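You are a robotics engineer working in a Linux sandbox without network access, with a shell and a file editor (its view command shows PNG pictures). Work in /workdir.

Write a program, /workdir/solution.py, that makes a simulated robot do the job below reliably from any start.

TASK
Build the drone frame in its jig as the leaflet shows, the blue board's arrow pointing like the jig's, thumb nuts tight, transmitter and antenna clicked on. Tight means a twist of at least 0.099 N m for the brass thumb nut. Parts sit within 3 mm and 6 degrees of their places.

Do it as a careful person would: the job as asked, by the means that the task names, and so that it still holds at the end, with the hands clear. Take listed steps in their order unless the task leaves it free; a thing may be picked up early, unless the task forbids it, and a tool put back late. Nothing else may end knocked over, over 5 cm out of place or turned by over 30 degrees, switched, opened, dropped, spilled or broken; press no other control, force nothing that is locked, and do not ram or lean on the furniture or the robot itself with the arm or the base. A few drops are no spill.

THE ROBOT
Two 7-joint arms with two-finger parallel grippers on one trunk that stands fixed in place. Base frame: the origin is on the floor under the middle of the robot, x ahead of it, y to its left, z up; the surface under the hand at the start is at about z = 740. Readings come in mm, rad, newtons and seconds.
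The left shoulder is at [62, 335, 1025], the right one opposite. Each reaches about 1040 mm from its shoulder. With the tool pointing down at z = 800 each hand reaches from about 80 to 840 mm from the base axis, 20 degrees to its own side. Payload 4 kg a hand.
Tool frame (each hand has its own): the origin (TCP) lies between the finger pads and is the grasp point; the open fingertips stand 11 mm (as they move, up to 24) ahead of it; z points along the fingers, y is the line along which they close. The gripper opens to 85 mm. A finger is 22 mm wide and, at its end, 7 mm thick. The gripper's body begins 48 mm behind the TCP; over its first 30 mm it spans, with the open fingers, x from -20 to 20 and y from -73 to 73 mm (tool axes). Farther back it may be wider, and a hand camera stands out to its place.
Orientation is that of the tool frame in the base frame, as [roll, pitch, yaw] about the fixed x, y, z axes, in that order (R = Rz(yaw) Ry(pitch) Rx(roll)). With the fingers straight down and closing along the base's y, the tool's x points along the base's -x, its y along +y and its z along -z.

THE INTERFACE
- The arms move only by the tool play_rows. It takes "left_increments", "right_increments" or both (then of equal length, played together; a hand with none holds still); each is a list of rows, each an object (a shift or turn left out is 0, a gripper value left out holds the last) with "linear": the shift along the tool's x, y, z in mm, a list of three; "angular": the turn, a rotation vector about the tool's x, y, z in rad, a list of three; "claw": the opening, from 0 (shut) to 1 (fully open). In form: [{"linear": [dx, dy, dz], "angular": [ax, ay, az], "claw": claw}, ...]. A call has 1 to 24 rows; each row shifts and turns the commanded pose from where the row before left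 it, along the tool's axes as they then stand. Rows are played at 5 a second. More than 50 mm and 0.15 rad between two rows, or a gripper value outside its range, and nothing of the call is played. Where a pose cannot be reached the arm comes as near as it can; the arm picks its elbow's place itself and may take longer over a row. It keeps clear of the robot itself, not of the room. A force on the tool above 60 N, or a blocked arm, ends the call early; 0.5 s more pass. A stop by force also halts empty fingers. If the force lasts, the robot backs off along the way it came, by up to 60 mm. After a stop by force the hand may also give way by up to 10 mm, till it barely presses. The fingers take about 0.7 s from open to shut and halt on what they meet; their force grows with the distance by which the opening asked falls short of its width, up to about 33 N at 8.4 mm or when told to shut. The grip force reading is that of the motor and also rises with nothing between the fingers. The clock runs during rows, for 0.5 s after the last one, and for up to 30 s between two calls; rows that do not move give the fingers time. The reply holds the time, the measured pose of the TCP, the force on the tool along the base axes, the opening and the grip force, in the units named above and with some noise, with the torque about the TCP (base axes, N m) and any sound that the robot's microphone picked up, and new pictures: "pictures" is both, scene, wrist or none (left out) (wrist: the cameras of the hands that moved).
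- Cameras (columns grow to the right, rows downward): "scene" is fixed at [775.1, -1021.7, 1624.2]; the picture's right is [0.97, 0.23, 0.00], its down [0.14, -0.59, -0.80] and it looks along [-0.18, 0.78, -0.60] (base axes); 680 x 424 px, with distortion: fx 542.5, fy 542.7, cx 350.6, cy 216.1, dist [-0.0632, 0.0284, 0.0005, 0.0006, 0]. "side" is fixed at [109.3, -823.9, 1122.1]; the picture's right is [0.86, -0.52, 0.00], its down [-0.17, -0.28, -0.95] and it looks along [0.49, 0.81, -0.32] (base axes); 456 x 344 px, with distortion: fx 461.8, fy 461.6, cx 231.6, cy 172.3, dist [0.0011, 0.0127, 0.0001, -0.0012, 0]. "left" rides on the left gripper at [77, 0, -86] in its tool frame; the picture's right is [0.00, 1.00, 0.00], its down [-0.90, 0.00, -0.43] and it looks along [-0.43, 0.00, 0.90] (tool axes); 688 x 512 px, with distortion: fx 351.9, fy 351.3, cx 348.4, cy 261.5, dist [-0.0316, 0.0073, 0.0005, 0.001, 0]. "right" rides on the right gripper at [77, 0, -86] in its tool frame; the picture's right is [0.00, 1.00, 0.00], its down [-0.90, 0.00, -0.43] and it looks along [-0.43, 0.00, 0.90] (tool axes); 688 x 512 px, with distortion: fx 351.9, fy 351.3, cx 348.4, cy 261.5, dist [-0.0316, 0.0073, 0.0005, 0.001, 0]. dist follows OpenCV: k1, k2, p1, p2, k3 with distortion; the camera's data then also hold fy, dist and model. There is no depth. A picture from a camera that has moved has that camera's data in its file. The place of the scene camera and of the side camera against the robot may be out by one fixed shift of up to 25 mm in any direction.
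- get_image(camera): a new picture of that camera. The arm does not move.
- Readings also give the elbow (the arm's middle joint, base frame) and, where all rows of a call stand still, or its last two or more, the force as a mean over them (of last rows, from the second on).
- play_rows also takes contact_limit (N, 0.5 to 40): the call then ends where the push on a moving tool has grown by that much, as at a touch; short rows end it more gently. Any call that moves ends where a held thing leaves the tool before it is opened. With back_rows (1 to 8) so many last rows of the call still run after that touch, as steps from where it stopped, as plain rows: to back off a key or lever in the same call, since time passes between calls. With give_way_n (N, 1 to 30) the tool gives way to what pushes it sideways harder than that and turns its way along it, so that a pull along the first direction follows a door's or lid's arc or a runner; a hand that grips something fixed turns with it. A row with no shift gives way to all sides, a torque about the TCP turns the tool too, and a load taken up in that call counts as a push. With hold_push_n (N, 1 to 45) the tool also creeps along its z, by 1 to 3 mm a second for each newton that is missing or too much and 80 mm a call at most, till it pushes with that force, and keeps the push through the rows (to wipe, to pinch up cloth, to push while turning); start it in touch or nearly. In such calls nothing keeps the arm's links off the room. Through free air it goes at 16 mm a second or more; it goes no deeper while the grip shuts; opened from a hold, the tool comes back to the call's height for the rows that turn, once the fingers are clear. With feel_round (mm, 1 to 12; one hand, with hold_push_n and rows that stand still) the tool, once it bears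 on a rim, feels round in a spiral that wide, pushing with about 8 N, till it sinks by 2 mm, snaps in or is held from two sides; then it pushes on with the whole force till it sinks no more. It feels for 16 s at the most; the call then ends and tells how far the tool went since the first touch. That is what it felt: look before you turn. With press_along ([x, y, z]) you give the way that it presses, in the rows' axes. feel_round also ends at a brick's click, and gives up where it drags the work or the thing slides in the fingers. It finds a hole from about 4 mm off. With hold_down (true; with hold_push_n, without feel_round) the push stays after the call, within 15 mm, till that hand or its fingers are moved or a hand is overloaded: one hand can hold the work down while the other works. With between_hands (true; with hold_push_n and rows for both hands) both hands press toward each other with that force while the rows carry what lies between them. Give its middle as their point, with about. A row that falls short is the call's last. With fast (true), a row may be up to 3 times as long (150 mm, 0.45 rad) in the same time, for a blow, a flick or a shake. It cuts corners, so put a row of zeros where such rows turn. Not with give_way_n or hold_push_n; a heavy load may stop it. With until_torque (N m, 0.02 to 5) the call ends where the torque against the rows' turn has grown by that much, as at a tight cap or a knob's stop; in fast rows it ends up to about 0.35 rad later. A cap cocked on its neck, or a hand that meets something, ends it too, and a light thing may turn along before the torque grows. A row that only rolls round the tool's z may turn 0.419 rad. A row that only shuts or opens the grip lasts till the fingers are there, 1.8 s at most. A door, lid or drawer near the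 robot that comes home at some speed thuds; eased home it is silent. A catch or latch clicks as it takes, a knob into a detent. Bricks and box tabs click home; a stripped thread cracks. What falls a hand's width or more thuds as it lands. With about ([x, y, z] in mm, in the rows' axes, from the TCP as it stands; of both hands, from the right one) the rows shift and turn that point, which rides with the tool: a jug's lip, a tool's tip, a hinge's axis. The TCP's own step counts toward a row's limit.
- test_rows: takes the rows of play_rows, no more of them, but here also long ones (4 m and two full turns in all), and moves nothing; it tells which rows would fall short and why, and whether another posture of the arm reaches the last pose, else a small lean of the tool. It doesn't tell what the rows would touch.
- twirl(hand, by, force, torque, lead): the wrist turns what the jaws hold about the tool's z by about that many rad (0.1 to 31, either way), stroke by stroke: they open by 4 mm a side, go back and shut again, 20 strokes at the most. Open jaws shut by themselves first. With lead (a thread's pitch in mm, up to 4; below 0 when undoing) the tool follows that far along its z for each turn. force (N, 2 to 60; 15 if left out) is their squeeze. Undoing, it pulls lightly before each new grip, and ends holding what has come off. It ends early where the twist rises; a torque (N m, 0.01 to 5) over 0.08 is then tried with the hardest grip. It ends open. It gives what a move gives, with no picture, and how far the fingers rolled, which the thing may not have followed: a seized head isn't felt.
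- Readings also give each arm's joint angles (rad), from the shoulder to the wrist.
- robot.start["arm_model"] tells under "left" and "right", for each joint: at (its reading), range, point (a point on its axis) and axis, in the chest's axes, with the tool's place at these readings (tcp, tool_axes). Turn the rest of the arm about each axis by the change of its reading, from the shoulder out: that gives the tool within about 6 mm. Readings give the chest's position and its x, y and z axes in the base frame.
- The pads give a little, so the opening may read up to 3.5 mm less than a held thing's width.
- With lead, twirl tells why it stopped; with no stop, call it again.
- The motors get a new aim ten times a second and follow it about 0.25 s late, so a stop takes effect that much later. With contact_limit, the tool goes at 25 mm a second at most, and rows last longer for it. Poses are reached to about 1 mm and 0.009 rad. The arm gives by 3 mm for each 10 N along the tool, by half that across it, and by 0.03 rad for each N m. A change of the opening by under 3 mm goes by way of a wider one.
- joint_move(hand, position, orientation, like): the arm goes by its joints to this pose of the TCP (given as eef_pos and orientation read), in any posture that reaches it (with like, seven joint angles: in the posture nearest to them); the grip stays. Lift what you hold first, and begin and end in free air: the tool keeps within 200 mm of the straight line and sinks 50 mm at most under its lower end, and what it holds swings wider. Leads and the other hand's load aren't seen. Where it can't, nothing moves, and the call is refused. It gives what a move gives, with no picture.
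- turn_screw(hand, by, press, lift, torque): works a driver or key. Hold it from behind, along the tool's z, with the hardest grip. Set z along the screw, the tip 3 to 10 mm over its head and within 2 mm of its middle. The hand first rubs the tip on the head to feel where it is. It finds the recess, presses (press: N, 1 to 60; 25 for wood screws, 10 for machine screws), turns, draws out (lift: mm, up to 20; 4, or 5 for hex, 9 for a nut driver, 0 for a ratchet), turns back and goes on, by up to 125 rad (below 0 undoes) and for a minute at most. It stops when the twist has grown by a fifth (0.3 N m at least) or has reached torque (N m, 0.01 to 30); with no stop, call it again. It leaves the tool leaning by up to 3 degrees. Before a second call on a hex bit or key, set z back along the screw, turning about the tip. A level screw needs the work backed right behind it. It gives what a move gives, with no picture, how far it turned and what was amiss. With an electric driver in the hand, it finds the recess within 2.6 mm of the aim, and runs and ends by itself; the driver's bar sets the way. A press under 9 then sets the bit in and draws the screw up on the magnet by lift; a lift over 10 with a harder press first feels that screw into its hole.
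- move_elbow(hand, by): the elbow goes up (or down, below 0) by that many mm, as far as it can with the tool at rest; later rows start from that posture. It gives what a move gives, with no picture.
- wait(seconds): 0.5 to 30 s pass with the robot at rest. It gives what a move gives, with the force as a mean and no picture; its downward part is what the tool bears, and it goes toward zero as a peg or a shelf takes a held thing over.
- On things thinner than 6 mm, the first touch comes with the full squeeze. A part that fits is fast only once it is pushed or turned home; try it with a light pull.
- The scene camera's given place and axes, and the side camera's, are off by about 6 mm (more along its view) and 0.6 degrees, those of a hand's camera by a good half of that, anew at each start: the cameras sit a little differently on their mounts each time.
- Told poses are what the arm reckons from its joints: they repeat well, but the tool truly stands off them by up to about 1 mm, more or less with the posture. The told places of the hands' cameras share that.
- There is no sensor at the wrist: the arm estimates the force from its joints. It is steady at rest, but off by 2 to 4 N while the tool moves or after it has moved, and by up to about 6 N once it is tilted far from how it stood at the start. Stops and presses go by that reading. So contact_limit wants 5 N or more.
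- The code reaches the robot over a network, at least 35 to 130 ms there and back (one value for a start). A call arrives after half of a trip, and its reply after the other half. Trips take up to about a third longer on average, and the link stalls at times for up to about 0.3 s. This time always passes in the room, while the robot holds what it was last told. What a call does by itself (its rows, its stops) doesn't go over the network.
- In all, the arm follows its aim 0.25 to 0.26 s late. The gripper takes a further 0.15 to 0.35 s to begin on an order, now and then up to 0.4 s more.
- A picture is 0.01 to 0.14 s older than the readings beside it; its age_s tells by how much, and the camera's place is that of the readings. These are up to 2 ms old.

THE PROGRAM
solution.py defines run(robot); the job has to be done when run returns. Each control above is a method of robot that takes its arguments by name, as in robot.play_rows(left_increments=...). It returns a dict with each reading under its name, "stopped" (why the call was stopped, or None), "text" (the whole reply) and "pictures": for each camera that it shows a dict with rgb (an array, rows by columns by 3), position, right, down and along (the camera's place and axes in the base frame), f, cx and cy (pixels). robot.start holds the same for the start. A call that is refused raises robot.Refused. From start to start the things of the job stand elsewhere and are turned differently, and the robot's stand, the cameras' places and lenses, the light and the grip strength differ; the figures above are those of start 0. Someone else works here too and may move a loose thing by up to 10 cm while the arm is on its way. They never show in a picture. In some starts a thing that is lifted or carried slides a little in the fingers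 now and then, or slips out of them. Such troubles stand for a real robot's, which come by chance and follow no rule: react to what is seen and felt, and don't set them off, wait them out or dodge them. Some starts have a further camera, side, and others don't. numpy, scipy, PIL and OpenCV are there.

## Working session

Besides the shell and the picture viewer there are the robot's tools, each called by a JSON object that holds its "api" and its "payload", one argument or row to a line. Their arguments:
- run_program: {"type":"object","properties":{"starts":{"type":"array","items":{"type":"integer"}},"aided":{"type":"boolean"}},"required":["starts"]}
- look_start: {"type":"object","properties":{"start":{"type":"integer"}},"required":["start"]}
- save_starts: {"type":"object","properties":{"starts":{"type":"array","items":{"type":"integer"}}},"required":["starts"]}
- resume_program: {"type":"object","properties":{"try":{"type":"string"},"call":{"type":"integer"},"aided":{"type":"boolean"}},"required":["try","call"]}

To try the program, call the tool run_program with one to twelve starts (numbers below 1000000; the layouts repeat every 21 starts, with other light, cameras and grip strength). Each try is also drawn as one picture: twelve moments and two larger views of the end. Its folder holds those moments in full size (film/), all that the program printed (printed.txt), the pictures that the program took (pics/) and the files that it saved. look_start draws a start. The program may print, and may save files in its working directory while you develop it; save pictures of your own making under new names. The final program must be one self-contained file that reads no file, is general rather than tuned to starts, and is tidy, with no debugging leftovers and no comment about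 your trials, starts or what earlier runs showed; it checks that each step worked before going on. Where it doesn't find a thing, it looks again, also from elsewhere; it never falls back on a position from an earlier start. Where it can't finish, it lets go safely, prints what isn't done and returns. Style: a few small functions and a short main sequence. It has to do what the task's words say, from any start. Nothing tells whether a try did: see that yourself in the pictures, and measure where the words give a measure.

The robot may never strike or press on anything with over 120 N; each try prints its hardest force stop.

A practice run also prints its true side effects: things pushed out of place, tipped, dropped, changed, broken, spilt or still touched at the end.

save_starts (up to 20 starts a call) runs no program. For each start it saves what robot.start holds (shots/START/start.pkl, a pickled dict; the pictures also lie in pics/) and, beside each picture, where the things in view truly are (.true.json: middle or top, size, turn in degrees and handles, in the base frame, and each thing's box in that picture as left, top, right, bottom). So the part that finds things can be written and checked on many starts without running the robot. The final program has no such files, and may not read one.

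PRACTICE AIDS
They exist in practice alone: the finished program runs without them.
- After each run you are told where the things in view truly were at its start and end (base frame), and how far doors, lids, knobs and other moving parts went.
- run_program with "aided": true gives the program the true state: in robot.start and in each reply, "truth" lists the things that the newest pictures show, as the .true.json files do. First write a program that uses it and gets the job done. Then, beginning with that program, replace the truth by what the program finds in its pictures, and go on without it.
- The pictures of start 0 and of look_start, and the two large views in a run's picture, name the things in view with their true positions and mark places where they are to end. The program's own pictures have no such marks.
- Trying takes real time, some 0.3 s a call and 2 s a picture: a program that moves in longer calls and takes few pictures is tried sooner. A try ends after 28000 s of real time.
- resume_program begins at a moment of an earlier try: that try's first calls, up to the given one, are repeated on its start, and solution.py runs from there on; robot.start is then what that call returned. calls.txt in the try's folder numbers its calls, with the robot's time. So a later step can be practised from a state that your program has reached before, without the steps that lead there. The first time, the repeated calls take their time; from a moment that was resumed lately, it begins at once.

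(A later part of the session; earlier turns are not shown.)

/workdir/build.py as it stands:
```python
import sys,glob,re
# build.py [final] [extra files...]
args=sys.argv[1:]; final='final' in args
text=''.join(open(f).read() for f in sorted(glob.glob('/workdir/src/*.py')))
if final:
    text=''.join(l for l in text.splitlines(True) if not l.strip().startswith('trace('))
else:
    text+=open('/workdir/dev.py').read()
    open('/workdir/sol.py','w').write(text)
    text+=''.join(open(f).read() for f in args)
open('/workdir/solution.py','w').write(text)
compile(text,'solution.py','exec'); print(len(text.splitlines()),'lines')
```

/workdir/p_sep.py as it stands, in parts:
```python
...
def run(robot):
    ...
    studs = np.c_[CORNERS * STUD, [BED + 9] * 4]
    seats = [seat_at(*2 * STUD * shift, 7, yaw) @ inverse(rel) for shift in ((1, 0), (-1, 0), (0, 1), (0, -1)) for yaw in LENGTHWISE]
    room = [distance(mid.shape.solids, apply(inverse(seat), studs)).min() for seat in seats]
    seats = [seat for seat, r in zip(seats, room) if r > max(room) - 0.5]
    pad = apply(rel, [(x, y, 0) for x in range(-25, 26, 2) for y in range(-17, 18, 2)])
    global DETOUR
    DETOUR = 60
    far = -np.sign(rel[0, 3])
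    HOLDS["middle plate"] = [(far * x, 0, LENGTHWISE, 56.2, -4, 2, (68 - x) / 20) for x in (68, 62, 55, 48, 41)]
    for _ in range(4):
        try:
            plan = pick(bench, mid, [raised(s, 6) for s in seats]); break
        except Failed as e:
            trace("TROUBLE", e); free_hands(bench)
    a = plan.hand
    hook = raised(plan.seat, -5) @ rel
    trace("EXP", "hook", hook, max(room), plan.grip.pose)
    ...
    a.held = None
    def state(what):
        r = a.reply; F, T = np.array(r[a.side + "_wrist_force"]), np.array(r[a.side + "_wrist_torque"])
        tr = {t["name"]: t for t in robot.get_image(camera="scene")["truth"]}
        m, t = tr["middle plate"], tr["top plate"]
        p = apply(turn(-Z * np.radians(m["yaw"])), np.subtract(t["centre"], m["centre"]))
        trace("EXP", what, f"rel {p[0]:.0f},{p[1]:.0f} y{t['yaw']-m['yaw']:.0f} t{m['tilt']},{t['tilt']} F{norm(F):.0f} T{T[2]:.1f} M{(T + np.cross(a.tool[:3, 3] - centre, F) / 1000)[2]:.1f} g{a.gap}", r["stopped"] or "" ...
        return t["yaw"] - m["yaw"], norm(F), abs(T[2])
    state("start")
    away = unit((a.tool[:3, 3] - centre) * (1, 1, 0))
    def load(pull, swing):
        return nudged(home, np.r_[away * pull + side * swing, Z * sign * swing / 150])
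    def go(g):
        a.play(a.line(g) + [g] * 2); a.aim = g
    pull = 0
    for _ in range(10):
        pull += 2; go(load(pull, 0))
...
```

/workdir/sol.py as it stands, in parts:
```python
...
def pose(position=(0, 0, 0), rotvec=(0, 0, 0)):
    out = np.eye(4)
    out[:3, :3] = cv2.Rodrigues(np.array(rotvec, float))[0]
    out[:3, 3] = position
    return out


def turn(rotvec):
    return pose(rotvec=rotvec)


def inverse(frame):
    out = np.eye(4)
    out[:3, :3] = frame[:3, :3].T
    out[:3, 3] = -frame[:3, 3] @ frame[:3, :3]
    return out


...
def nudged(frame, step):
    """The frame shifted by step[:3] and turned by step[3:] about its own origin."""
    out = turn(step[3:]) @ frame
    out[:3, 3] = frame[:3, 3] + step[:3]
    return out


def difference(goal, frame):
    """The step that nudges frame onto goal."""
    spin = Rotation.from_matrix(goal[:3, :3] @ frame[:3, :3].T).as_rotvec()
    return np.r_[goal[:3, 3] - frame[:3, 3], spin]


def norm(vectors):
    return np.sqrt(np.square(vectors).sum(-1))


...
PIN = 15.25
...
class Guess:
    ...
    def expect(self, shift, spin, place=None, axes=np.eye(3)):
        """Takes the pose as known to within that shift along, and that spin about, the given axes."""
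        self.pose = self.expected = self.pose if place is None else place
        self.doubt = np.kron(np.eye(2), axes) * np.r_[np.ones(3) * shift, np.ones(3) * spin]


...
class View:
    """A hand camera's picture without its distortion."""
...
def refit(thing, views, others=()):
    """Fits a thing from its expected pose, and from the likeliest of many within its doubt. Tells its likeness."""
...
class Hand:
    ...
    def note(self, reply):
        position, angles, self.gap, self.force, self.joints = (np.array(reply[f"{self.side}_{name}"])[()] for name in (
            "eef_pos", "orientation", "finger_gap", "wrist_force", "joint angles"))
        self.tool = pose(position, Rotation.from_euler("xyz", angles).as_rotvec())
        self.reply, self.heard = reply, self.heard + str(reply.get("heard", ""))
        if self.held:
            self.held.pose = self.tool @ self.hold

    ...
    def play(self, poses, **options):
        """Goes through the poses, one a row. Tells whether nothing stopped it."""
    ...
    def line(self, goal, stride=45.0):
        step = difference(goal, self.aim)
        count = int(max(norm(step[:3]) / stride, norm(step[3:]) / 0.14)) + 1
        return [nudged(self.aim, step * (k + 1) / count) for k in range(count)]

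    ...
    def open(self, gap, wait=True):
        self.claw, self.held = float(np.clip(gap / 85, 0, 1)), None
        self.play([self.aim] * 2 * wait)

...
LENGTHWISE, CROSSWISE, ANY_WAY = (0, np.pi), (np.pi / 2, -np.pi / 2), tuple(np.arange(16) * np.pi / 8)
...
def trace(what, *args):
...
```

```bash
cd /workdir && W=100 ./ex 025
```

```text
== runs/025_start149
24.3 TROUBLE the fingers do not get round the transmitter
112.1 hook [84.00 0.00 32.00 y0.0 t-0,-0] 29.77 [41.00 0.00 16.06 y180.0 l0,-0]
140.6 tipped 0.00
145.4 lowered -0.7 rel [-54,-23,-10] yaw 72 tilt 1,1 foot 774,773 F[0.8,-2.2,0.1] T[0.35,0.33,-0.04]
145.4 start rel -54,-23 y72 t1,1 F2 T-0.0 M0.2 g56.4 
155.0 pull 16 rel -55,-22 y72 t2,2 F14 T-0.5 M-0.5 g56.4 
156.4 loaded rel -55,-22 y71 t2,2 F14 T-0.3 M-0.1 g56.4 
156.4 wait rel -54,-23 y72 t7,7 F7 T-0.2 M-0.2 g56.4 
156.4 wait rel -55,-22 y71 t9,9 F6 T-0.1 M-0.2 g56.4 
156.4 wait rel -55,-21 y71 t10,10 F4 T-0.1 M-0.2 g56.0 
156.4 wait rel -55,-22 y71 t11,11 F4 T-0.1 M-0.1 g56.0 
290.1 cycled rel -53,-22 y73 t20,20 F1 T-0.1 M-0.1 g56.0 
300.9 cycled rel -54,-22 y73 t21,21 F3 T-0.1 M0.0 g56.0 
311.8 cycled rel -54,-23 y74 t21,21 F2 T-0.2 M-0.2 g56.0 
322.7 cycled rel -53,-22 y74 t21,21 F3 T-0.2 M-0.1 g56.0 
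324.0 end rel -54,-23 y74 t21,21 F4 T-0.1 M-0.0 g56.0 
== runs/025_start157
64.1 hook [84.00 0.00 32.00 y-0.0 t0,-0] 53.38 [48.00 0.00 16.06 y180.0 l0,-0]
92.5 tipped 0.00
97.2 lowered -0.4 rel [-27,-41,-11] yaw 83 tilt 2,1 foot 774,773 F[0.5,0.5,-1.2] T[-0.12,-0.13,0.17]
97.2 start rel -27,-41 y83 t2,1 F1 T0.2 M0.1 g55.9 
108.9 pull 20 rel -28,-41 y83 t4,4 F14 T-0.5 M-0.6 g55.9 
110.1 loaded rel -28,-41 y-277 t6,5 F13 T-0.5 M-0.1 g55.9 
110.1 wait rel -28,-42 y-277 t8,8 F10 T-0.4 M-0.2 g56.4 
110.1 wait rel -28,-42 y-276 t10,10 F9 T-0.1 M-0.0 g56.4 
110.1 wait rel -29,-42 y-277 t11,11 F7 T-0.1 M0.1 g56.4 
110.1 wait rel -30,-42 y-277 t12,12 F7 T-0.1 M0.0 g56.4 
243.4 cycled rel -28,-42 y-276 t17,17 F5 T-0.1 M0.1 g56.4 
254.1 cycled rel -29,-42 y-276 t18,18 F5 T-0.2 M-0.0 g56.4 
264.9 cycled rel -29,-42 y-276 t20,20 F3 T-0.0 M0.1 g56.4 
275.7 cycled rel -28,-43 y85 t21,21 F2 T-0.1 M-0.0 g56.4 
276.9 end rel -29,-42 y84 t21,21 F2 T-0.1 M-0.2 g56.4 
== runs/025_start166
56.3 TROUBLE the fingers do not get round the nut
87.5 TROUBLE the fingers do not get round the nut
129.2 TROUBLE the fingers do not get round the nut
200.6 hook [84.00 0.00 32.00 y180.0 t-0,0] 29.97 [46.38 0.00 17.84 y180.0 l0,-11.5]
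226.7 tipped 0.00
231.4 lowered 1.0 rel [-79,-7,-11] yaw 47 tilt 1,0 foot 776,774 F[0,1.1,2.9] T[0.04,0.06,0.05] g56.2
231.4 start rel -78,-8 y47 t1,0 F3 T0.1 M-0.0 g56.2 
240.9 pull 16 rel -80,-8 y47 t0,1 F15 T-0.3 M-0.4 g56.2 
242.1 loaded rel -80,-8 y46 t1,2 F21 T-0.2 M-1.5 g56.6 
242.1 wait rel -80,-7 y45 t2,2 F20 T0.1 M-1.1 g56.6 
242.1 wait rel -81,-7 y46 t10,11 F3 T0.1 M0.0 g56.2 
242.1 wait rel -81,-7 y46 t10,11 F3 T0.2 M0.0 g56.2 
242.1 wait rel -80,-8 y46 t11,11 F3 T0.2 M0.2 g56.2 
375.4 cycled rel -79,-7 y46 t16,17 F5 T0.1 M-0.3 g56.2 
386.2 cycled rel -80,-7 y47 t15,16 F4 T0.1 M-0.2 g56.2 
397.1 cycled rel -80,-9 y47 t15,15 F4 T0.1 M-0.2 g56.2 
407.9 cycled rel -81,-6 y46 t15,15 F4 T0.3 M0.0 g56.2 
409.1 end rel -80,-8 y47 t14,14 F1 T0.1 M0.3 g56.2 
== runs/025_start167
87.2 hook [84.00 0.00 32.00 y-0.0 t-0,-0] 14.76 [68.00 0.00 16.06 y180.0 l0,-0]
117.4 tipped 0.00
122.3 lowered -0.1 rel [-5,-9,-11] yaw 73 tilt 0,0 foot 777,775 F[-0.2,1.3,-2.2] T[-0.23,0.12,0] g56
122.3 start rel -5,-9 y73 t0,0 F3 T0.0 M-0.1 g56.0 
132.1 pull 16 rel -5,-9 y73 t2,1 F14 T-0.5 M-0.5 g56.0 
133.5 loaded rel -5,-9 y74 t2,2 F16 T-0.5 M-0.0 g56.0 
133.5 wait rel -6,-9 y74 t4,4 F12 T-0.3 M0.0 g56.0 
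133.5 wait rel -7,-9 y74 t5,5 F11 T-0.4 M-0.0 g56.0 
133.5 wait rel -7,-9 y74 t6,6 F11 T-0.3 M0.1 g56.0 
133.5 wait rel -6,-9 y74 t7,7 F9 T-0.3 M0.1 g56.0 
267.3 cycled rel -7,-9 y73 t11,11 F6 T-0.4 M-0.1 g56.0 
278.2 cycled rel -7,-10 y74 t12,12 F8 T-0.3 M0.0 g56.0 
289.2 cycled rel -8,-10 y74 t14,14 F6 T-0.2 M-0.1 g56.0 
300.2 cycled rel -8,-9 y75 t16,16 F6 T-0.3 M-0.0 g56.0 
301.5 end rel -7,-9 y75 t15,15 F4 T0.2 M0.0 g56.0 
```

```bash
cd /workdir && awk '$1>=122' runs/025_start167/log.txt | grep -v EXP | sed -E 's/ q\[[^]]*\]//; s/, /,/g' | cut -c1-150 | awk 'NR%2==1 || NR>9'
```

```text
  122.3    . l 19 {'contact_limit': 6} [569.60 -12.90 789.30 y16.6 l0.4,-0.3] e(-0.10 0.33 -0.36 0.12 -0.18 -0.07) g56.0 F[-0.2,1.3,-2.2]  
  124.9    . l 3  [568.30 -13.90 790.20 y16.6 l0.1,-0.1] e(2.33 0.78 0.54 -0.12 0.05 -0.01) g56.0 F[3.6,1.6,-1.0]  
  127.3    . l 3  [567.30 -13.80 790.40 y16.4 l0.1,-0.5] e(5.05 2.34 0.74 -0.13 -0.37 -0.18) g56.0 F[6.8,1.3,-0.3]  
  129.7    . l 3  [566.80 -13.70 791.40 y16.4 l0.2,-0.8] e(8.28 3.90 1.74 -0.05 -0.65 -0.24) g56.0 F[8.2,3.5,-2.1]  
  132.1    . l 3  [565.50 -14.40 793.10 y16.5 l0.5,-1.4] e(10.70 4.66 3.44 0.27 -1.27 -0.13) g56.0 F[13.3,5.3,0.6]  
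  133.5    . l 3  [559.20 -4.80 794.00 y9.4 l-0.2,-1.9] e(10.60 -1.57 4.34 -0.39 -1.79 -0.75) g56.0 F[15.4,-2.9,0.3]  
  261.9    . l 24  [554.50 -5.10 792.10 y9.8 l-0.2,-1.0] e(5.90 -1.87 2.44 -0.44 -0.81 -0.34) g56.0 F[8.3,-2.0,-0.4]  
  267.3    . l 24  [553.70 -5.30 790.70 y9.6 l-0.2,-1.0] e(5.10 -2.07 1.04 -0.39 -0.80 -0.57) g56.0 F[5.9,-2.1,-1.0]  
  272.8    . l 24  [553.80 -5.70 790.30 y9.8 l-0.3,-0.7] e(5.20 -2.47 0.64 -0.49 -0.53 -0.34) g56.0 F[7.1,-0.5,-0.5]  
  278.2    . l 24  [554.10 -5.80 789.50 y10.0 l-0.1,-0.8] e(5.50 -2.57 -0.16 -0.29 -0.67 -0.11) g56.0 F[7.1,-2.7,-0.8]  
  283.7    . l 24  [554.10 -6.30 789.50 y9.9 l-0.3,-0.5] e(5.50 -3.07 -0.16 -0.53 -0.30 -0.28) g56.0 F[5.4,-1.7,-0.9]  
  289.2    . l 24  [553.70 -6.10 788.50 y9.7 l-0.3,-0.6] e(5.10 -2.87 -1.16 -0.51 -0.41 -0.45) g56.0 F[5.3,-0.5,-1.5]  
  294.8    . l 24  [553.60 -6.50 788.60 y10.0 l-0.5,-0.7] e(5.00 -3.27 -1.06 -0.72 -0.57 -0.11) g56.0 F[4.1,-0.8,-0.9]  
  300.2    . l 24  [553.40 -6.60 787.60 y9.9 l-0.3,-0.6] e(4.80 -3.37 -2.06 -0.51 -0.41 -0.22) g56.0 F[6.1,-1.3,-0.7]  
  301.5    . l 3  [570.80 -15.10 786.60 y17.0 l0.5,0.1] e(1.10 -1.87 -3.06 0.23 0.27 0.33) g56.0 F[0.3,2.7,-2.8]  
```

```bash
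cd /workdir && python - <<'E'
s=open('p_sep.py').read()
i=s.index('    state("start")')
s=s[:i]+'''    hold = a.hold
    def see(what):
        nonlocal rel, hold
        view = View(a, robot.get_image(camera=a.side)["pictures"][a.side])
        best = []
        for pitch in (0, 0.04, -0.04):
            mid.expect((2, 1, 2), (0.05, 0.06, 0.05), view.tool @ turn(Y * pitch) @ hold, view.tool[:3, :3])
            best.append((refit(mid, [view]), mid.pose))
        s1, mid.pose = max(best, key=lambda b: b[0]); hold = inverse(view.tool) @ mid.pose
        top.expect((2, 2, 0.1), (0.003, 0.003, 0.06), mid.pose @ rel); s2 = refit(top, [view], [mid]); rel = inverse(mid.pose) @ top.pose
        state(f"{what} V {rel[0,3]:.1f},{rel[1,3]:.1f} y{np.degrees(np.arctan2(rel[1,0], rel[0,0])):.1f} ({s1:.1f},{s2:.1f})")
    def moment():
        r = a.reply; F, T = np.array(r[a.side + "_wrist_force"]), np.array(r[a.side + "_wrist_torque"])
        return abs((T + np.cross(a.tool[:3, 3] - centre, F) / 1000)[2])
    def go(swing):
        g = nudged(home, np.r_[side * swing, Z * sign * swing / 130])
        a.play(a.line(g) + [g] * 2); a.aim = g
    see("start")
    swing = 6
    for k in range(8):
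        while moment() < 2.5 and swing < 45 and not a.reply["stopped"]:
            swing += 3; go(swing)
        if a.reply["stopped"]: break
        if k == 0: see("loaded")
        a.note(robot.wait(seconds=20))
        see(f"held {swing}")
    go(0); see("end")
'''
open('p_sep.py','w').write(s)
E
python build.py p_sep.py
```

```text
1666 lines
```

{"api": "run_program", "payload": {
  "starts": [154,157,167],
  "aided": true
}}

```text
start 154: the program ran to its end; ended at 300 s after 138 calls; force stops 0; side effects: fr mid is still touched; picture: runs/026_start154/film.png
truly, at the start (base frame, mm): bottom plate middle [455.0, 236.0, 765.0], turned 84.0 degrees; middle plate middle [724.0, 339.0, 764.0], turned -18.0 degrees; top plate middle [764.0, 332.0, 754.0], turned -103.0 degrees; orange motor arm middle [352.0, -297.0, 757.0], turned 54.0 degrees; orange motor arm middle [653.0, -112.0, 757.0], turned -45.0 degrees; silver motor arm middle [694.0, -377.0, 757.0], turned 20.0 degrees; silver motor arm middle [426.0, -1.0, 757.0], turned 141.0 degrees; purple spacer middle [720.0, -304.0, 763.0], turned 3.0 degrees; purple spacer middle [582.0, -339.0, 755.0], turned -134.0 degrees; purple spacer middle [496.0, -131.0, 755.0], turned 89.0 degrees; purple spacer middle [447.0, -213.0, 755.0], turned 162.0 degrees; red speed controller middle [523.0, 498.0, 754.0], turned -113.0 degrees; blue flight controller middle [722.0, 233.0, 749.0], turned -165.0 degrees; orange camera middle [838.0, 484.0, 750.0], turned -7.0 degrees; brass thumb nut middle [488.0, -340.0, 745.0], turned 120.0 degrees; brass thumb nut middle [733.0, -215.0, 747.0], turned 43.0 degrees
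truly, at the end (base frame, mm): bottom plate middle [639.0, 100.0, 792.0], turned 89.0 degrees; middle plate middle [596.0, 14.0, 787.0], turned -5.0 degrees; top plate middle [637.0, 16.0, 778.0], turned -93.0 degrees; orange motor arm middle [352.0, -297.0, 757.0], turned 54.0 degrees; orange motor arm middle [653.0, -112.0, 757.0], turned -45.0 degrees; silver motor arm middle [694.0, -377.0, 757.0], turned 20.0 degrees; silver motor arm middle [426.0, -1.0, 757.0], turned 141.0 degrees; purple spacer middle [720.0, -304.0, 763.0], turned 3.0 degrees; purple spacer middle [582.0, -339.0, 755.0], turned -134.0 degrees; purple spacer middle [496.0, -131.0, 755.0], turned 89.0 degrees; purple spacer middle [447.0, -213.0, 755.0], turned 162.0 degrees; red speed controller middle [523.0, 498.0, 754.0], turned -113.0 degrees; blue flight controller middle [698.0, 271.0, 744.0], turned -164.0 degrees; orange camera middle [838.0, 484.0, 750.0], turned -7.0 degrees; brass thumb nut middle [488.0, -340.0, 745.0], turned 120.0 degrees; brass thumb nut middle [781.0, -45.0, 745.0], turned 25.0 degrees

start 157: the program ran to its end; ended at 273 s after 114 calls; force stops 0; side effects: fr mid is still touched; picture: runs/026_start157/film.png
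truly, at the start (base frame, mm): bottom plate middle [389.0, 275.0, 777.0], turned -158.0 degrees; middle plate middle [585.0, 260.0, 765.0], turned -164.0 degrees; top plate middle [599.0, 308.0, 754.0], turned -81.0 degrees; orange motor arm middle [392.0, 35.0, 757.0], turned 114.0 degrees; orange motor arm middle [464.0, -179.0, 757.0], turned 0.0 degrees; silver motor arm middle [692.0, -157.0, 757.0], turned -52.0 degrees; silver motor arm middle [865.0, -249.0, 757.0], turned -153.0 degrees; purple spacer middle [635.0, -292.0, 763.0], turned -154.0 degrees; purple spacer middle [556.0, -174.0, 755.0], turned 149.0 degrees; purple spacer middle [479.0, -9.0, 755.0], turned 59.0 degrees; purple spacer middle [731.0, -416.0, 755.0], turned 135.0 degrees; red speed controller middle [589.0, 423.0, 754.0], turned -98.0 degrees; blue flight controller middle [983.0, 415.0, 744.0], turned 124.0 degrees; orange camera middle [812.0, 335.0, 750.0], turned -102.0 degrees; brass thumb nut middle [618.0, -125.0, 745.0], turned 90.0 degrees; brass thumb nut middle [771.0, -308.0, 745.0], turned 44.0 degrees
truly, at the end (base frame, mm): bottom plate middle [637.0, 50.0, 789.0], turned -90.0 degrees; middle plate middle [616.0, -78.0, 787.0], turned -173.0 degrees; top plate middle [638.0, -34.0, 776.0], turned -89.0 degrees; orange motor arm middle [392.0, 35.0, 757.0], turned 114.0 degrees; orange motor arm middle [464.0, -179.0, 757.0], turned 0.0 degrees; silver motor arm middle [692.0, -157.0, 757.0], turned -52.0 degrees; silver motor arm middle [865.0, -249.0, 757.0], turned -153.0 degrees; purple spacer middle [635.0, -292.0, 763.0], turned -154.0 degrees; purple spacer middle [556.0, -174.0, 755.0], turned 149.0 degrees; purple spacer middle [479.0, -9.0, 755.0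], turned 59.0 degrees; purple spacer middle [731.0, -416.0, 755.0], turned 135.0 degrees; red speed controller middle [589.0, 423.0, 754.0], turned -98.0 degrees; blue flight controller middle [983.0, 415.0, 744.0], turned 124.0 degrees; orange camera middle [812.0, 335.0, 750.0], turned -102.0 degrees; brass thumb nut middle [618.0, -125.0, 745.0], turned 90.0 degrees; brass thumb nut middle [771.0, -308.0, 745.0], turned 44.0 degrees

start 167: the program ran to its end; ended at 314 s after 135 calls; force stops 0; side effects: fr mid is still touched; picture: runs/026_start167/film.png
truly, at the start (base frame, mm): bottom plate middle [385.0, 259.0, 765.0], turned -34.0 degrees; middle plate middle [652.0, 315.0, 765.0], turned -155.0 degrees; top plate middle [653.0, 325.0, 754.0], turned -82.0 degrees; orange motor arm middle [399.0, -46.0, 757.0], turned 0.0 degrees; orange motor arm middle [719.0, -142.0, 757.0], turned 0.0 degrees; silver motor arm middle [600.0, -141.0, 757.0], turned -75.0 degrees; silver motor arm middle [420.0, 47.0, 757.0], turned 49.0 degrees; purple spacer middle [655.0, -356.0, 755.0], turned 130.0 degrees; purple spacer middle [820.0, -160.0, 755.0], turned -105.0 degrees; purple spacer middle [745.0, -340.0, 755.0], turned 120.0 degrees; purple spacer middle [573.0, -45.0, 755.0], turned 137.0 degrees; red speed controller middle [449.0, 507.0, 754.0], turned -86.0 degrees; blue flight controller middle [675.0, 466.0, 744.0], turned 94.0 degrees; orange camera middle [794.0, 370.0, 750.0], turned 168.0 degrees; brass thumb nut middle [807.0, -326.0, 745.0], turned 88.0 degrees; brass thumb nut middle [752.0, -80.0, 745.0], turned -101.0 degrees
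truly, at the end (base frame, mm): bottom plate middle [638.0, 101.0, 794.0], turned 90.0 degrees; middle plate middle [638.0, 6.0, 793.0], turned -164.0 degrees; top plate middle [640.0, 16.0, 782.0], turned -87.0 degrees; orange motor arm middle [399.0, -46.0, 757.0], turned 0.0 degrees; orange motor arm middle [719.0, -142.0, 757.0], turned 0.0 degrees; silver motor arm middle [600.0, -141.0, 757.0], turned -75.0 degrees; silver motor arm middle [420.0, 47.0, 757.0], turned 49.0 degrees; purple spacer middle [655.0, -356.0, 755.0], turned 130.0 degrees; purple spacer middle [820.0, -160.0, 755.0], turned -105.0 degrees; purple spacer middle [745.0, -340.0, 755.0], turned 120.0 degrees; purple spacer middle [573.0, -45.0, 755.0], turned 137.0 degrees; red speed controller middle [449.0, 507.0, 754.0], turned -86.0 degrees; blue flight controller middle [675.0, 466.0, 744.0], turned 94.0 degrees; orange camera middle [794.0, 370.0, 750.0], turned 168.0 degrees; brass thumb nut middle [807.0, -326.0, 745.0], turned 88.0 degrees; brass thumb nut middle [752.0, -80.0, 745.0], turned -101.0 degrees
```

```bash
cd /workdir && W=110 ./ex 026
```

```text
== runs/026_start154
16.3 TROUBLE the blue board is not where it was
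79.9 hook [84.00 0.00 32.00 y0.0 t0,0] 17.32 [-62.00 0.00 16.06 y0.0 l-0,-0]
107.2 tipped 0.00
112.1 lowered 0.2 rel [40,5,-10] yaw -85 tilt 0,1 foot 774,773 F[1.4,-0.4,1] T[-0.14,0.28,0.2] g56.4
112.1 start V 39.6,5.8 y-84.9 (0.6,0.7) rel 40,5 y-85 t0,1 F2 T0.2 M0.2 g56.4 
117.6 loaded V 39.6,5.8 y-84.9 (0.6,0.7) rel 40,6 y-85 t1,2 F15 T-1.7 M-3.1 g55.9 
117.6 held 18 V 39.6,5.8 y-85.4 (0.6,0.7) rel 40,6 y-85 t1,2 F14 T-1.4 M-2.7 g56.4 
117.6 held 18 V 39.7,5.9 y-85.9 (0.6,0.7) rel 40,6 y-86 t0,2 F14 T-1.2 M-2.4 g56.4 
161.8 held 21 V 39.7,5.9 y-86.4 (0.6,0.7) rel 40,6 y-86 t1,2 F17 T-1.6 M-3.1 g56.4 
161.8 held 21 V 39.7,5.9 y-86.8 (0.6,0.7) rel 40,6 y-87 t1,2 F13 T-1.0 M-2.2 g56.4 
205.3 held 24 V 39.8,6.0 y-87.0 (0.6,0.7) rel 40,7 y-87 t1,2 F9 T0.7 M-0.1 g56.4 
234.7 held 45 V 39.8,6.0 y-87.1 (0.6,0.7) rel 40,5 y-87 t3,3 F15 T0.4 M-0.5 g55.9 
234.7 held 45 V 39.9,6.0 y-87.3 (0.6,0.7) rel 40,6 y-87 t3,4 F15 T0.4 M-0.6 g55.9 
234.7 held 45 V 39.9,6.0 y-87.4 (0.6,0.6) rel 40,6 y-87 t3,4 F16 T0.5 M-0.5 g55.9 
299.8 end V 39.9,6.0 y-87.4 (0.6,0.7) rel 41,6 y-88 t2,2 F2 T0.4 M0.4 g55.9 
== runs/026_start157
61.2 hook [84.00 0.00 32.00 y-0.0 t0,-0] 53.38 [41.00 0.00 16.06 y180.0 l0,-0]
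81.7 tipped 0.00
86.4 lowered -0.4 rel [-28,-42,-11] yaw 83 tilt 2,1 foot 774,773 F[-0.8,0.1,-0.9] T[0.07,-0.26,0.16] g55.9
86.4 start V -27.2,-42.0 y83.1 (0.5,0.6) rel -28,-42 y83 t2,1 F1 T0.2 M0.1 g55.9 
91.6 loaded V -27.2,-41.9 y83.3 (0.5,0.5) rel -27,-42 y83 t4,3 F18 T1.7 M3.0 g56.4 
91.6 held 18 V -26.9,-41.9 y83.7 (0.6,0.5) rel -26,-41 y84 t3,2 F15 T1.4 M2.5 g56.4 
114.5 held 21 V -26.6,-41.9 y84.3 (0.5,0.6) rel -27,-41 y84 t4,3 F16 T1.4 M2.7 g56.9 
114.5 held 21 V -26.4,-41.9 y84.7 (0.5,0.6) rel -27,-42 y85 t4,3 F16 T1.2 M2.4 g56.9 
157.7 held 24 V -26.4,-42.0 y84.7 (0.5,0.6) rel -26,-42 y-275 t4,3 F12 T-0.4 M0.5 g56.4 
186.8 held 45 V -26.4,-42.0 y84.7 (0.5,0.6) rel -26,-41 y-275 t3,3 F2 T0.2 M0.2 g55.9 
186.8 held 45 V -26.4,-42.1 y84.7 (0.5,0.6) rel -26,-41 y-275 t3,3 F1 T0.1 M0.1 g55.9 
186.8 held 45 V -26.5,-42.1 y84.7 (0.5,0.6) rel -26,-41 y-275 t3,2 F1 T0.1 M0.1 g55.9 
186.8 held 45 V -26.5,-42.1 y84.6 (0.5,0.6) rel -26,-41 y-275 t3,2 F1 T-0.0 M-0.0 g55.9 
272.5 end V -26.5,-42.1 y84.7 (0.5,0.7) rel -27,-41 y84 t3,2 F1 T-0.0 M-0.0 g55.9 
== runs/026_start167
19.4 TROUBLE the nut is not where it was
98.0 hook [84.00 0.00 32.00 y-0.0 t-0,-0] 14.76 [68.00 0.00 16.06 y180.0 l0,-0]
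120.2 tipped 0.00
125.1 lowered 0.0 rel [-5,-9,-11] yaw 73 tilt 1,0 foot 777,775 F[-0.5,0.7,-0.6] T[-0.27,-0.01,0.03] g56.0
125.1 start V -4.8,-9.1 y73.2 (0.5,0.6) rel -5,-9 y73 t1,0 F1 T0.0 M-0.0 g56.0 
130.8 loaded V -4.7,-9.1 y73.4 (0.5,0.5) rel -4,-9 y73 t2,2 F16 T1.4 M2.6 g56.5 
130.8 held 18 V -4.6,-9.1 y73.8 (0.5,0.5) rel -5,-9 y73 t2,1 F14 T1.3 M2.3 g56.5 
154.0 held 21 V -4.5,-9.2 y74.3 (0.5,0.5) rel -5,-8 y74 t2,1 F16 T1.3 M2.5 g56.5 
176.4 held 24 V -4.4,-9.2 y74.6 (0.5,0.5) rel -4,-8 y74 t2,2 F14 T0.2 M1.2 g56.8 
202.5 held 36 V -4.2,-9.3 y75.1 (0.5,0.5) rel -5,-9 y75 t2,2 F23 T0.8 M2.5 g56.8 
224.9 held 39 V -4,-9.3 y75.4 (0.5,0.5) rel -4,-9 y75 t3,3 F26 T0.7 M2.5 g56.8 
224.9 held 39 V -3.8,-9.3 y75.8 (0.5,0.5) rel -4,-9 y75 t3,3 F25 T0.5 M2.3 g56.8 
268.7 held 42 V -3.6,-9.3 y76.3 (0.5,0.5) rel -4,-9 y77 t3,3 F26 T0.8 M2.9 g56.8 
268.7 held 42 V -3.5,-9.3 y76.7 (0.5,0.5) rel -3,-9 y77 t4,4 F25 T0.7 M2.7 g56.8 
312.8 end V -3.4,-9.3 y76.7 (0.5,0.6) rel -5,-9 y77 t3,3 F5 T-0.9 M-0.9 g56.0 
```

```bash
cd /workdir && cp p_sep.py p_sep_026.py && python - <<'E'
s=open('p_sep.py').read()
s=s.replace('''[(far * x, 0, LENGTHWISE, 56.2, -4, 2, (68 - x) / 20) for x in (68, 62, 55, 48, 41)]''','''[(-far * PIN, 0, LENGTHWISE, 34.4, 3.2, 21, 0)]''')
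i=s.index('    def moment():')
s=s[:i]+'''    way = -np.sign(rel[1, 3]) * mid.pose[:3, 1]
    goal = a.tool
    def step(by):
        g = nudged(a.aim, by)
        a.play(a.line(g) + [g] * 2); a.aim = g
        return not a.reply["stopped"]
    def bear(force):
        for _ in range(14):
            err = difference(goal, a.tool); err[:3] -= way * (err[:3] @ way)
            lack = force + a.force @ way
            if abs(lack) < 2.5 and norm(err * (1, 1, 1, 100, 100, 100)) < 1.5:
                return True
            if not step(0.7 * err + np.r_[way * np.clip(lack / 2.2, -5, 5), 0, 0, 0]):
                trace("EXP", "stopped at", -a.force @ way, a.reply["stopped"]); a.aim = a.tool
                return False
        return True
    see("start")
    force, t0 = 50, _time.time()
    for k in range(12):
        if not bear(force):
            force -= 8
            if force < 30: break
            continue
        for _ in range(2):
            a.note(robot.wait(seconds=30))
        see(f"{a.reply['time']:.0f}/{_time.time()-t0:.0f}")
    p = robot.get_image(camera=a.side)["pictures"][a.side]; trace("picture", a, p)
'''
s=s.replace('''f"rel {p[0]:.0f},{p[1]:.0f} y{t['yaw']-m['yaw']:.0f} t{m['tilt']},{t['tilt']} F{norm(F):.0f} T{T[2]:.1f} M{(T + np.cross(a.tool[:3, 3] - centre, F) / 1000)[2]:.1f} g{a.gap}"''','''f"t{m['tilt']},{t['tilt']},{tr['bottom plate']['tilt']} z{t['centre'][2]:.0f} F{norm(F):.0f} g{a.gap}"''')
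open('p_sep.py','w').write(s)
E
python build.py p_sep.py
```

```text
1677 lines
```

{"api": "run_program", "payload": {
  "starts": [154,157,167],
  "aided": true
}}

```text
start 154: the program ran to its end; ended at 515 s after 140 calls; force stops 1, the hardest at 60 N; side effects: fr mid is still touched; fr bottom is still touched; picture: runs/027_start154/film.png
truly, at the start (base frame, mm): bottom plate middle [455.0, 236.0, 765.0], turned 84.0 degrees; middle plate middle [724.0, 339.0, 764.0], turned -18.0 degrees; top plate middle [764.0, 332.0, 754.0], turned -103.0 degrees; orange motor arm middle [352.0, -297.0, 757.0], turned 54.0 degrees; orange motor arm middle [653.0, -112.0, 757.0], turned -45.0 degrees; silver motor arm middle [694.0, -377.0, 757.0], turned 20.0 degrees; silver motor arm middle [426.0, -1.0, 757.0], turned 141.0 degrees; purple spacer middle [720.0, -304.0, 763.0], turned 3.0 degrees; purple spacer middle [582.0, -339.0, 755.0], turned -134.0 degrees; purple spacer middle [496.0, -131.0, 755.0], turned 89.0 degrees; purple spacer middle [447.0, -213.0, 755.0], turned 162.0 degrees; red speed controller middle [523.0, 498.0, 754.0], turned -113.0 degrees; blue flight controller middle [722.0, 233.0, 749.0], turned -165.0 degrees; orange camera middle [838.0, 484.0, 750.0], turned -7.0 degrees; brass thumb nut middle [488.0, -340.0, 745.0], turned 120.0 degrees; brass thumb nut middle [733.0, -215.0, 747.0], turned 43.0 degrees
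truly, at the end (base frame, mm): bottom plate middle [628.0, 12.0, 849.0], turned 123.0 degrees; middle plate middle [597.0, -55.0, 776.0], turned 5.0 degrees; top plate middle [636.0, -37.0, 781.0], turned -81.0 degrees; orange motor arm middle [352.0, -297.0, 757.0], turned 54.0 degrees; orange motor arm middle [653.0, -121.0, 757.0], turned -37.0 degrees; silver motor arm middle [694.0, -377.0, 757.0], turned 20.0 degrees; silver motor arm middle [426.0, -1.0, 757.0], turned 141.0 degrees; purple spacer middle [720.0, -304.0, 763.0], turned 3.0 degrees; purple spacer middle [582.0, -339.0, 755.0], turned -134.0 degrees; purple spacer middle [496.0, -131.0, 755.0], turned 89.0 degrees; purple spacer middle [447.0, -213.0, 755.0], turned 162.0 degrees; red speed controller middle [523.0, 498.0, 754.0], turned -113.0 degrees; blue flight controller middle [470.0, 50.0, 744.0], turned 180.0 degrees; orange camera middle [838.0, 484.0, 750.0], turned -7.0 degrees; brass thumb nut middle [488.0, -340.0, 745.0], turned 120.0 degrees; brass thumb nut middle [781.0, -45.0, 745.0], turned 25.0 degrees

start 157: the program ran to its end; ended at 1018 s after 299 calls; force stops 0; side effects: fr mid is still touched; picture: runs/027_start157/film.png
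truly, at the start (base frame, mm): bottom plate middle [389.0, 275.0, 777.0], turned -158.0 degrees; middle plate middle [585.0, 260.0, 765.0], turned -164.0 degrees; top plate middle [599.0, 308.0, 754.0], turned -81.0 degrees; orange motor arm middle [392.0, 35.0, 757.0], turned 114.0 degrees; orange motor arm middle [464.0, -179.0, 757.0], turned 0.0 degrees; silver motor arm middle [692.0, -157.0, 757.0], turned -52.0 degrees; silver motor arm middle [865.0, -249.0, 757.0], turned -153.0 degrees; purple spacer middle [635.0, -292.0, 763.0], turned -154.0 degrees; purple spacer middle [556.0, -174.0, 755.0], turned 149.0 degrees; purple spacer middle [479.0, -9.0, 755.0], turned 59.0 degrees; purple spacer middle [731.0, -416.0, 755.0], turned 135.0 degrees; red speed controller middle [589.0, 423.0, 754.0], turned -98.0 degrees; blue flight controller middle [983.0, 415.0, 744.0], turned 124.0 degrees; orange camera middle [812.0, 335.0, 750.0], turned -102.0 degrees; brass thumb nut middle [618.0, -125.0, 745.0], turned 90.0 degrees; brass thumb nut middle [771.0, -308.0, 745.0], turned 44.0 degrees
truly, at the end (base frame, mm): bottom plate middle [632.0, -52.0, 791.0], turned -84.0 degrees; middle plate middle [-520.0, 30.0, 977.0], turned 180.0 degrees; top plate middle [-493.0, 73.0, 977.0], turned -96.0 degrees; orange motor arm middle [392.0, 35.0, 757.0], turned 114.0 degrees; orange motor arm middle [464.0, -179.0, 757.0], turned 0.0 degrees; silver motor arm middle [691.0, -161.0, 757.0], turned -51.0 degrees; silver motor arm middle [865.0, -249.0, 757.0], turned -153.0 degrees; purple spacer middle [635.0, -292.0, 763.0], turned -154.0 degrees; purple spacer middle [559.0, -233.0, 745.0], turned 28.0 degrees; purple spacer middle [479.0, -9.0, 755.0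], turned 59.0 degrees; purple spacer middle [731.0, -416.0, 755.0], turned 135.0 degrees; red speed controller middle [589.0, 423.0, 754.0], turned -98.0 degrees; blue flight controller middle [983.0, 415.0, 744.0], turned 124.0 degrees; orange camera middle [812.0, 335.0, 750.0], turned -102.0 degrees; brass thumb nut middle [625.0, -131.0, 747.0], turned -53.0 degrees; brass thumb nut middle [771.0, -308.0, 745.0], turned 44.0 degrees

start 167: the program ran to its end; ended at 1011 s after 315 calls; force stops 0; side effects: fr mid is still touched; fr bottom is still touched; picture: runs/027_start167/film.png
truly, at the start (base frame, mm): bottom plate middle [385.0, 259.0, 765.0], turned -34.0 degrees; middle plate middle [652.0, 315.0, 765.0], turned -155.0 degrees; top plate middle [653.0, 325.0, 754.0], turned -82.0 degrees; orange motor arm middle [399.0, -46.0, 757.0], turned 0.0 degrees; orange motor arm middle [719.0, -142.0, 757.0], turned 0.0 degrees; silver motor arm middle [600.0, -141.0, 757.0], turned -75.0 degrees; silver motor arm middle [420.0, 47.0, 757.0], turned 49.0 degrees; purple spacer middle [655.0, -356.0, 755.0], turned 130.0 degrees; purple spacer middle [820.0, -160.0, 755.0], turned -105.0 degrees; purple spacer middle [745.0, -340.0, 755.0], turned 120.0 degrees; purple spacer middle [573.0, -45.0, 755.0], turned 137.0 degrees; red speed controller middle [449.0, 507.0, 754.0], turned -86.0 degrees; blue flight controller middle [675.0, 466.0, 744.0], turned 94.0 degrees; orange camera middle [794.0, 370.0, 750.0], turned 168.0 degrees; brass thumb nut middle [807.0, -326.0, 745.0], turned 88.0 degrees; brass thumb nut middle [752.0, -80.0, 745.0], turned -101.0 degrees
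truly, at the end (base frame, mm): bottom plate middle [639.0, 312.0, 1241.0], turned 120.0 degrees; middle plate middle [665.0, 258.0, 1180.0], turned -141.0 degrees; top plate middle [660.0, 272.0, 1177.0], turned -63.0 degrees; orange motor arm middle [399.0, -46.0, 757.0], turned 0.0 degrees; orange motor arm middle [719.0, -142.0, 757.0], turned 0.0 degrees; silver motor arm middle [601.0, -144.0, 757.0], turned -76.0 degrees; silver motor arm middle [420.0, 47.0, 757.0], turned 49.0 degrees; purple spacer middle [655.0, -356.0, 755.0], turned 130.0 degrees; purple spacer middle [820.0, -160.0, 755.0], turned -105.0 degrees; purple spacer middle [745.0, -340.0, 755.0], turned 120.0 degrees; purple spacer middle [597.0, -63.0, 745.0], turned 162.0 degrees; red speed controller middle [449.0, 507.0, 754.0], turned -86.0 degrees; blue flight controller middle [675.0, 466.0, 744.0], turned 94.0 degrees; orange camera middle [794.0, 370.0, 750.0], turned 168.0 degrees; brass thumb nut middle [807.0, -326.0, 745.0], turned 88.0 degrees; brass thumb nut middle [752.0, -80.0, 745.0], turned -101.0 degrees
```

```bash
cd /workdir && W=130 ./ex 027
```

```text
== runs/027_start154
73.6 hook [84.00 0.00 32.00 y0.0 t0,0] 17.32 [15.25 0.00 26.64 y0.0 l-0,-0]
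92.8 tipped 0.00
97.7 lowered -0.1 rel [40,4,-11] yaw -85 tilt 1,0 foot 775,774 F[0.5,-0.6,2.5] T[-0.05,0.06,0.16] g34.1
97.7 start V 39.7,5.6 y-85.0 (0.4,0.7) t1,0,0 z777 F3 g34.1 
109.7 stopped at 2.48 stopped in row 3 (left hand): the arm was blocked (hand on something outside); the commanded pose is now the
119.7 stopped at 2.57 stopped in row 3 (left hand): the arm was blocked (hand on something outside); the commanded pose is now the
130.3 192/100 V 39.7,9.6 y-90.2 (0.4,0.6) t5,5,6 z776 F31 g34.3 
195.7 257/165 V 39.8,11.2 y-91.4 (0.4,0.6) t6,6,10 z780 F30 g34.3 
260.1 321/222 V 40,11.5 y-91.0 (0.4,0.6) t6,6,10 z779 F34 g34.3 
260.1 383/278 V 40.1,11.5 y-90.8 (0.4,0.6) t6,6,11 z779 F35 g34.3 
260.1 445/333 V 40.2,11.6 y-90.8 (0.4,0.6) t6,6,11 z779 F33 g34.8 
449.7 511/398 V 40.5,12.4 y-88.8 (0.2,0.2) t21,21,43 z790 F26 g37.2 
515.3 stopped at 1.47 stopped in row 3 (left hand): the force on the tool passed its limit at 60 N (the readings are from after th
== runs/027_start157
61.3 hook [84.00 0.00 32.00 y-0.0 t0,-0] 53.38 [-15.25 0.00 26.64 y180.0 l0,-0]
90.6 tipped 0.00
95.4 lowered -0.7 rel [-27,-41,-11] yaw 83 tilt 2,1 foot 775,773 F[-0.8,-0.2,-0.2] T[0,-0.16,0.16] g34.1
95.4 start V -27.8,-41.5 y83.2 (0.5,0.5) t2,1,0 z776 F1 g34.1 
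113.1 174/73 V -32.2,-39.5 y82.9 (0,0.1) t6,9,11 z767 F1 g3.6 
185.8 247/146 V -32.7,-35.8 y81.1 (0.1,0.1) t2,3,23 z765 F1 g3.6 
259.6 321/213 V -31.6,-31.4 y81.6 (0.1,0.1) t4,3,22 z767 F2 g3.6 
332.0 393/288 V -31.2,-30.6 y82.2 (0.1,0.1) t4,3,19 z769 F2 g3.6 
404.6 466/355 V -29.2,-25.5 y84.3 (0.1,0.2) t4,3,18 z772 F2 g3.6 
477.1 538/422 V -29.5,-25.9 y84.8 (0.1,0.2) t5,3,15 z778 F2 g3.6 
553.1 614/497 V -29.5,-26.6 y85.4 (0.1,0.2) t5,4,13 z788 F1 g3.6 
627.6 689/567 V -29.6,-26.7 y85.5 (0.1,0.3) t6,4,7 z802 F1 g3.6 
707.8 769/640 V -29.8,-27.0 y86.1 (0.1,0.3) t6,5,16 z854 F2 g3.6 
797.8 859/728 V -29,-26.2 y85.4 (0.1,0.3) t6,5,16 z1135 F2 g3.6 
884.0 945/825 V -30.2,-27.3 y83.9 (0.1,0.2) t11,14,16 z985 F2 g3.6 
956.5 1018/878 V -30.4,-28.1 y84.3 (0.1,0.3) t10,13,16 z977 F3 g3.6 
== runs/027_start167
19.6 TROUBLE the nut is not where it was
116.1 hook [84.00 0.00 32.00 y-0.0 t-0,-0] 14.76 [-15.25 0.00 26.64 y180.0 l0,-0]
139.7 tipped 0.00
144.6 lowered -0.5 rel [-5,-9,-11] yaw 73 tilt 0,0 foot 775,774 F[1.4,0.1,0.3] T[-0.16,0.24,0.03] g34.0
144.6 start V -4.7,-9.0 y73.3 (0.5,0.6) t0,0,0 z776 F1 g34.0 
162.9 stopped at -0.48 stopped in row 3 (left hand): the arm was blocked (hand on something outside); the commanded pose is now th
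175.7 237/92 V -4.9,-8.3 y73.9 (0.1,0.1) t32,32,64 z771 F15 g9.2 
249.0 310/152 V -5.2,-4.1 y81.5 (0.1,0.1) t30,30,64 z770 F13 g9.2 
322.7 384/211 V -5.8,-5.3 y82.0 (0.1,0.1) t30,30,64 z770 F7 g9.2 
396.1 457/272 V -6.1,-4.7 y85.1 (0.1,0.1) t31,31,64 z776 F2 g9.2 
469.6 531/328 V -5.4,-4.4 y84.2 (0.1,0.1) t30,30,63 z780 F2 g8.8 
543.5 605/389 V -5.1,-5.5 y83.8 (0.1,0.1) t29,29,62 z786 F1 g8.8 
619.0 680/454 V -5.4,-5.8 y83.9 (0.1,0.0) t29,29,61 z796 F3 g8.8 
695.2 756/524 V -5.2,-5.0 y84.1 (0.1,0.1) t28,29,61 z818 F2 g8.5 
776.0 837/597 V -5.2,-5.0 y83.8 (0.1,0.1) t29,29,61 z918 F2 g8.5 
872.1 933/694 V -4.7,-2.8 y81.7 (0.1,0.1) t29,29,60 z1123 F3 g8.0 
948.5 1010/772 V -4.2,-2.1 y82.8 (0.1,0.1) t32,32,63 z1177 F2 g8.0 
```

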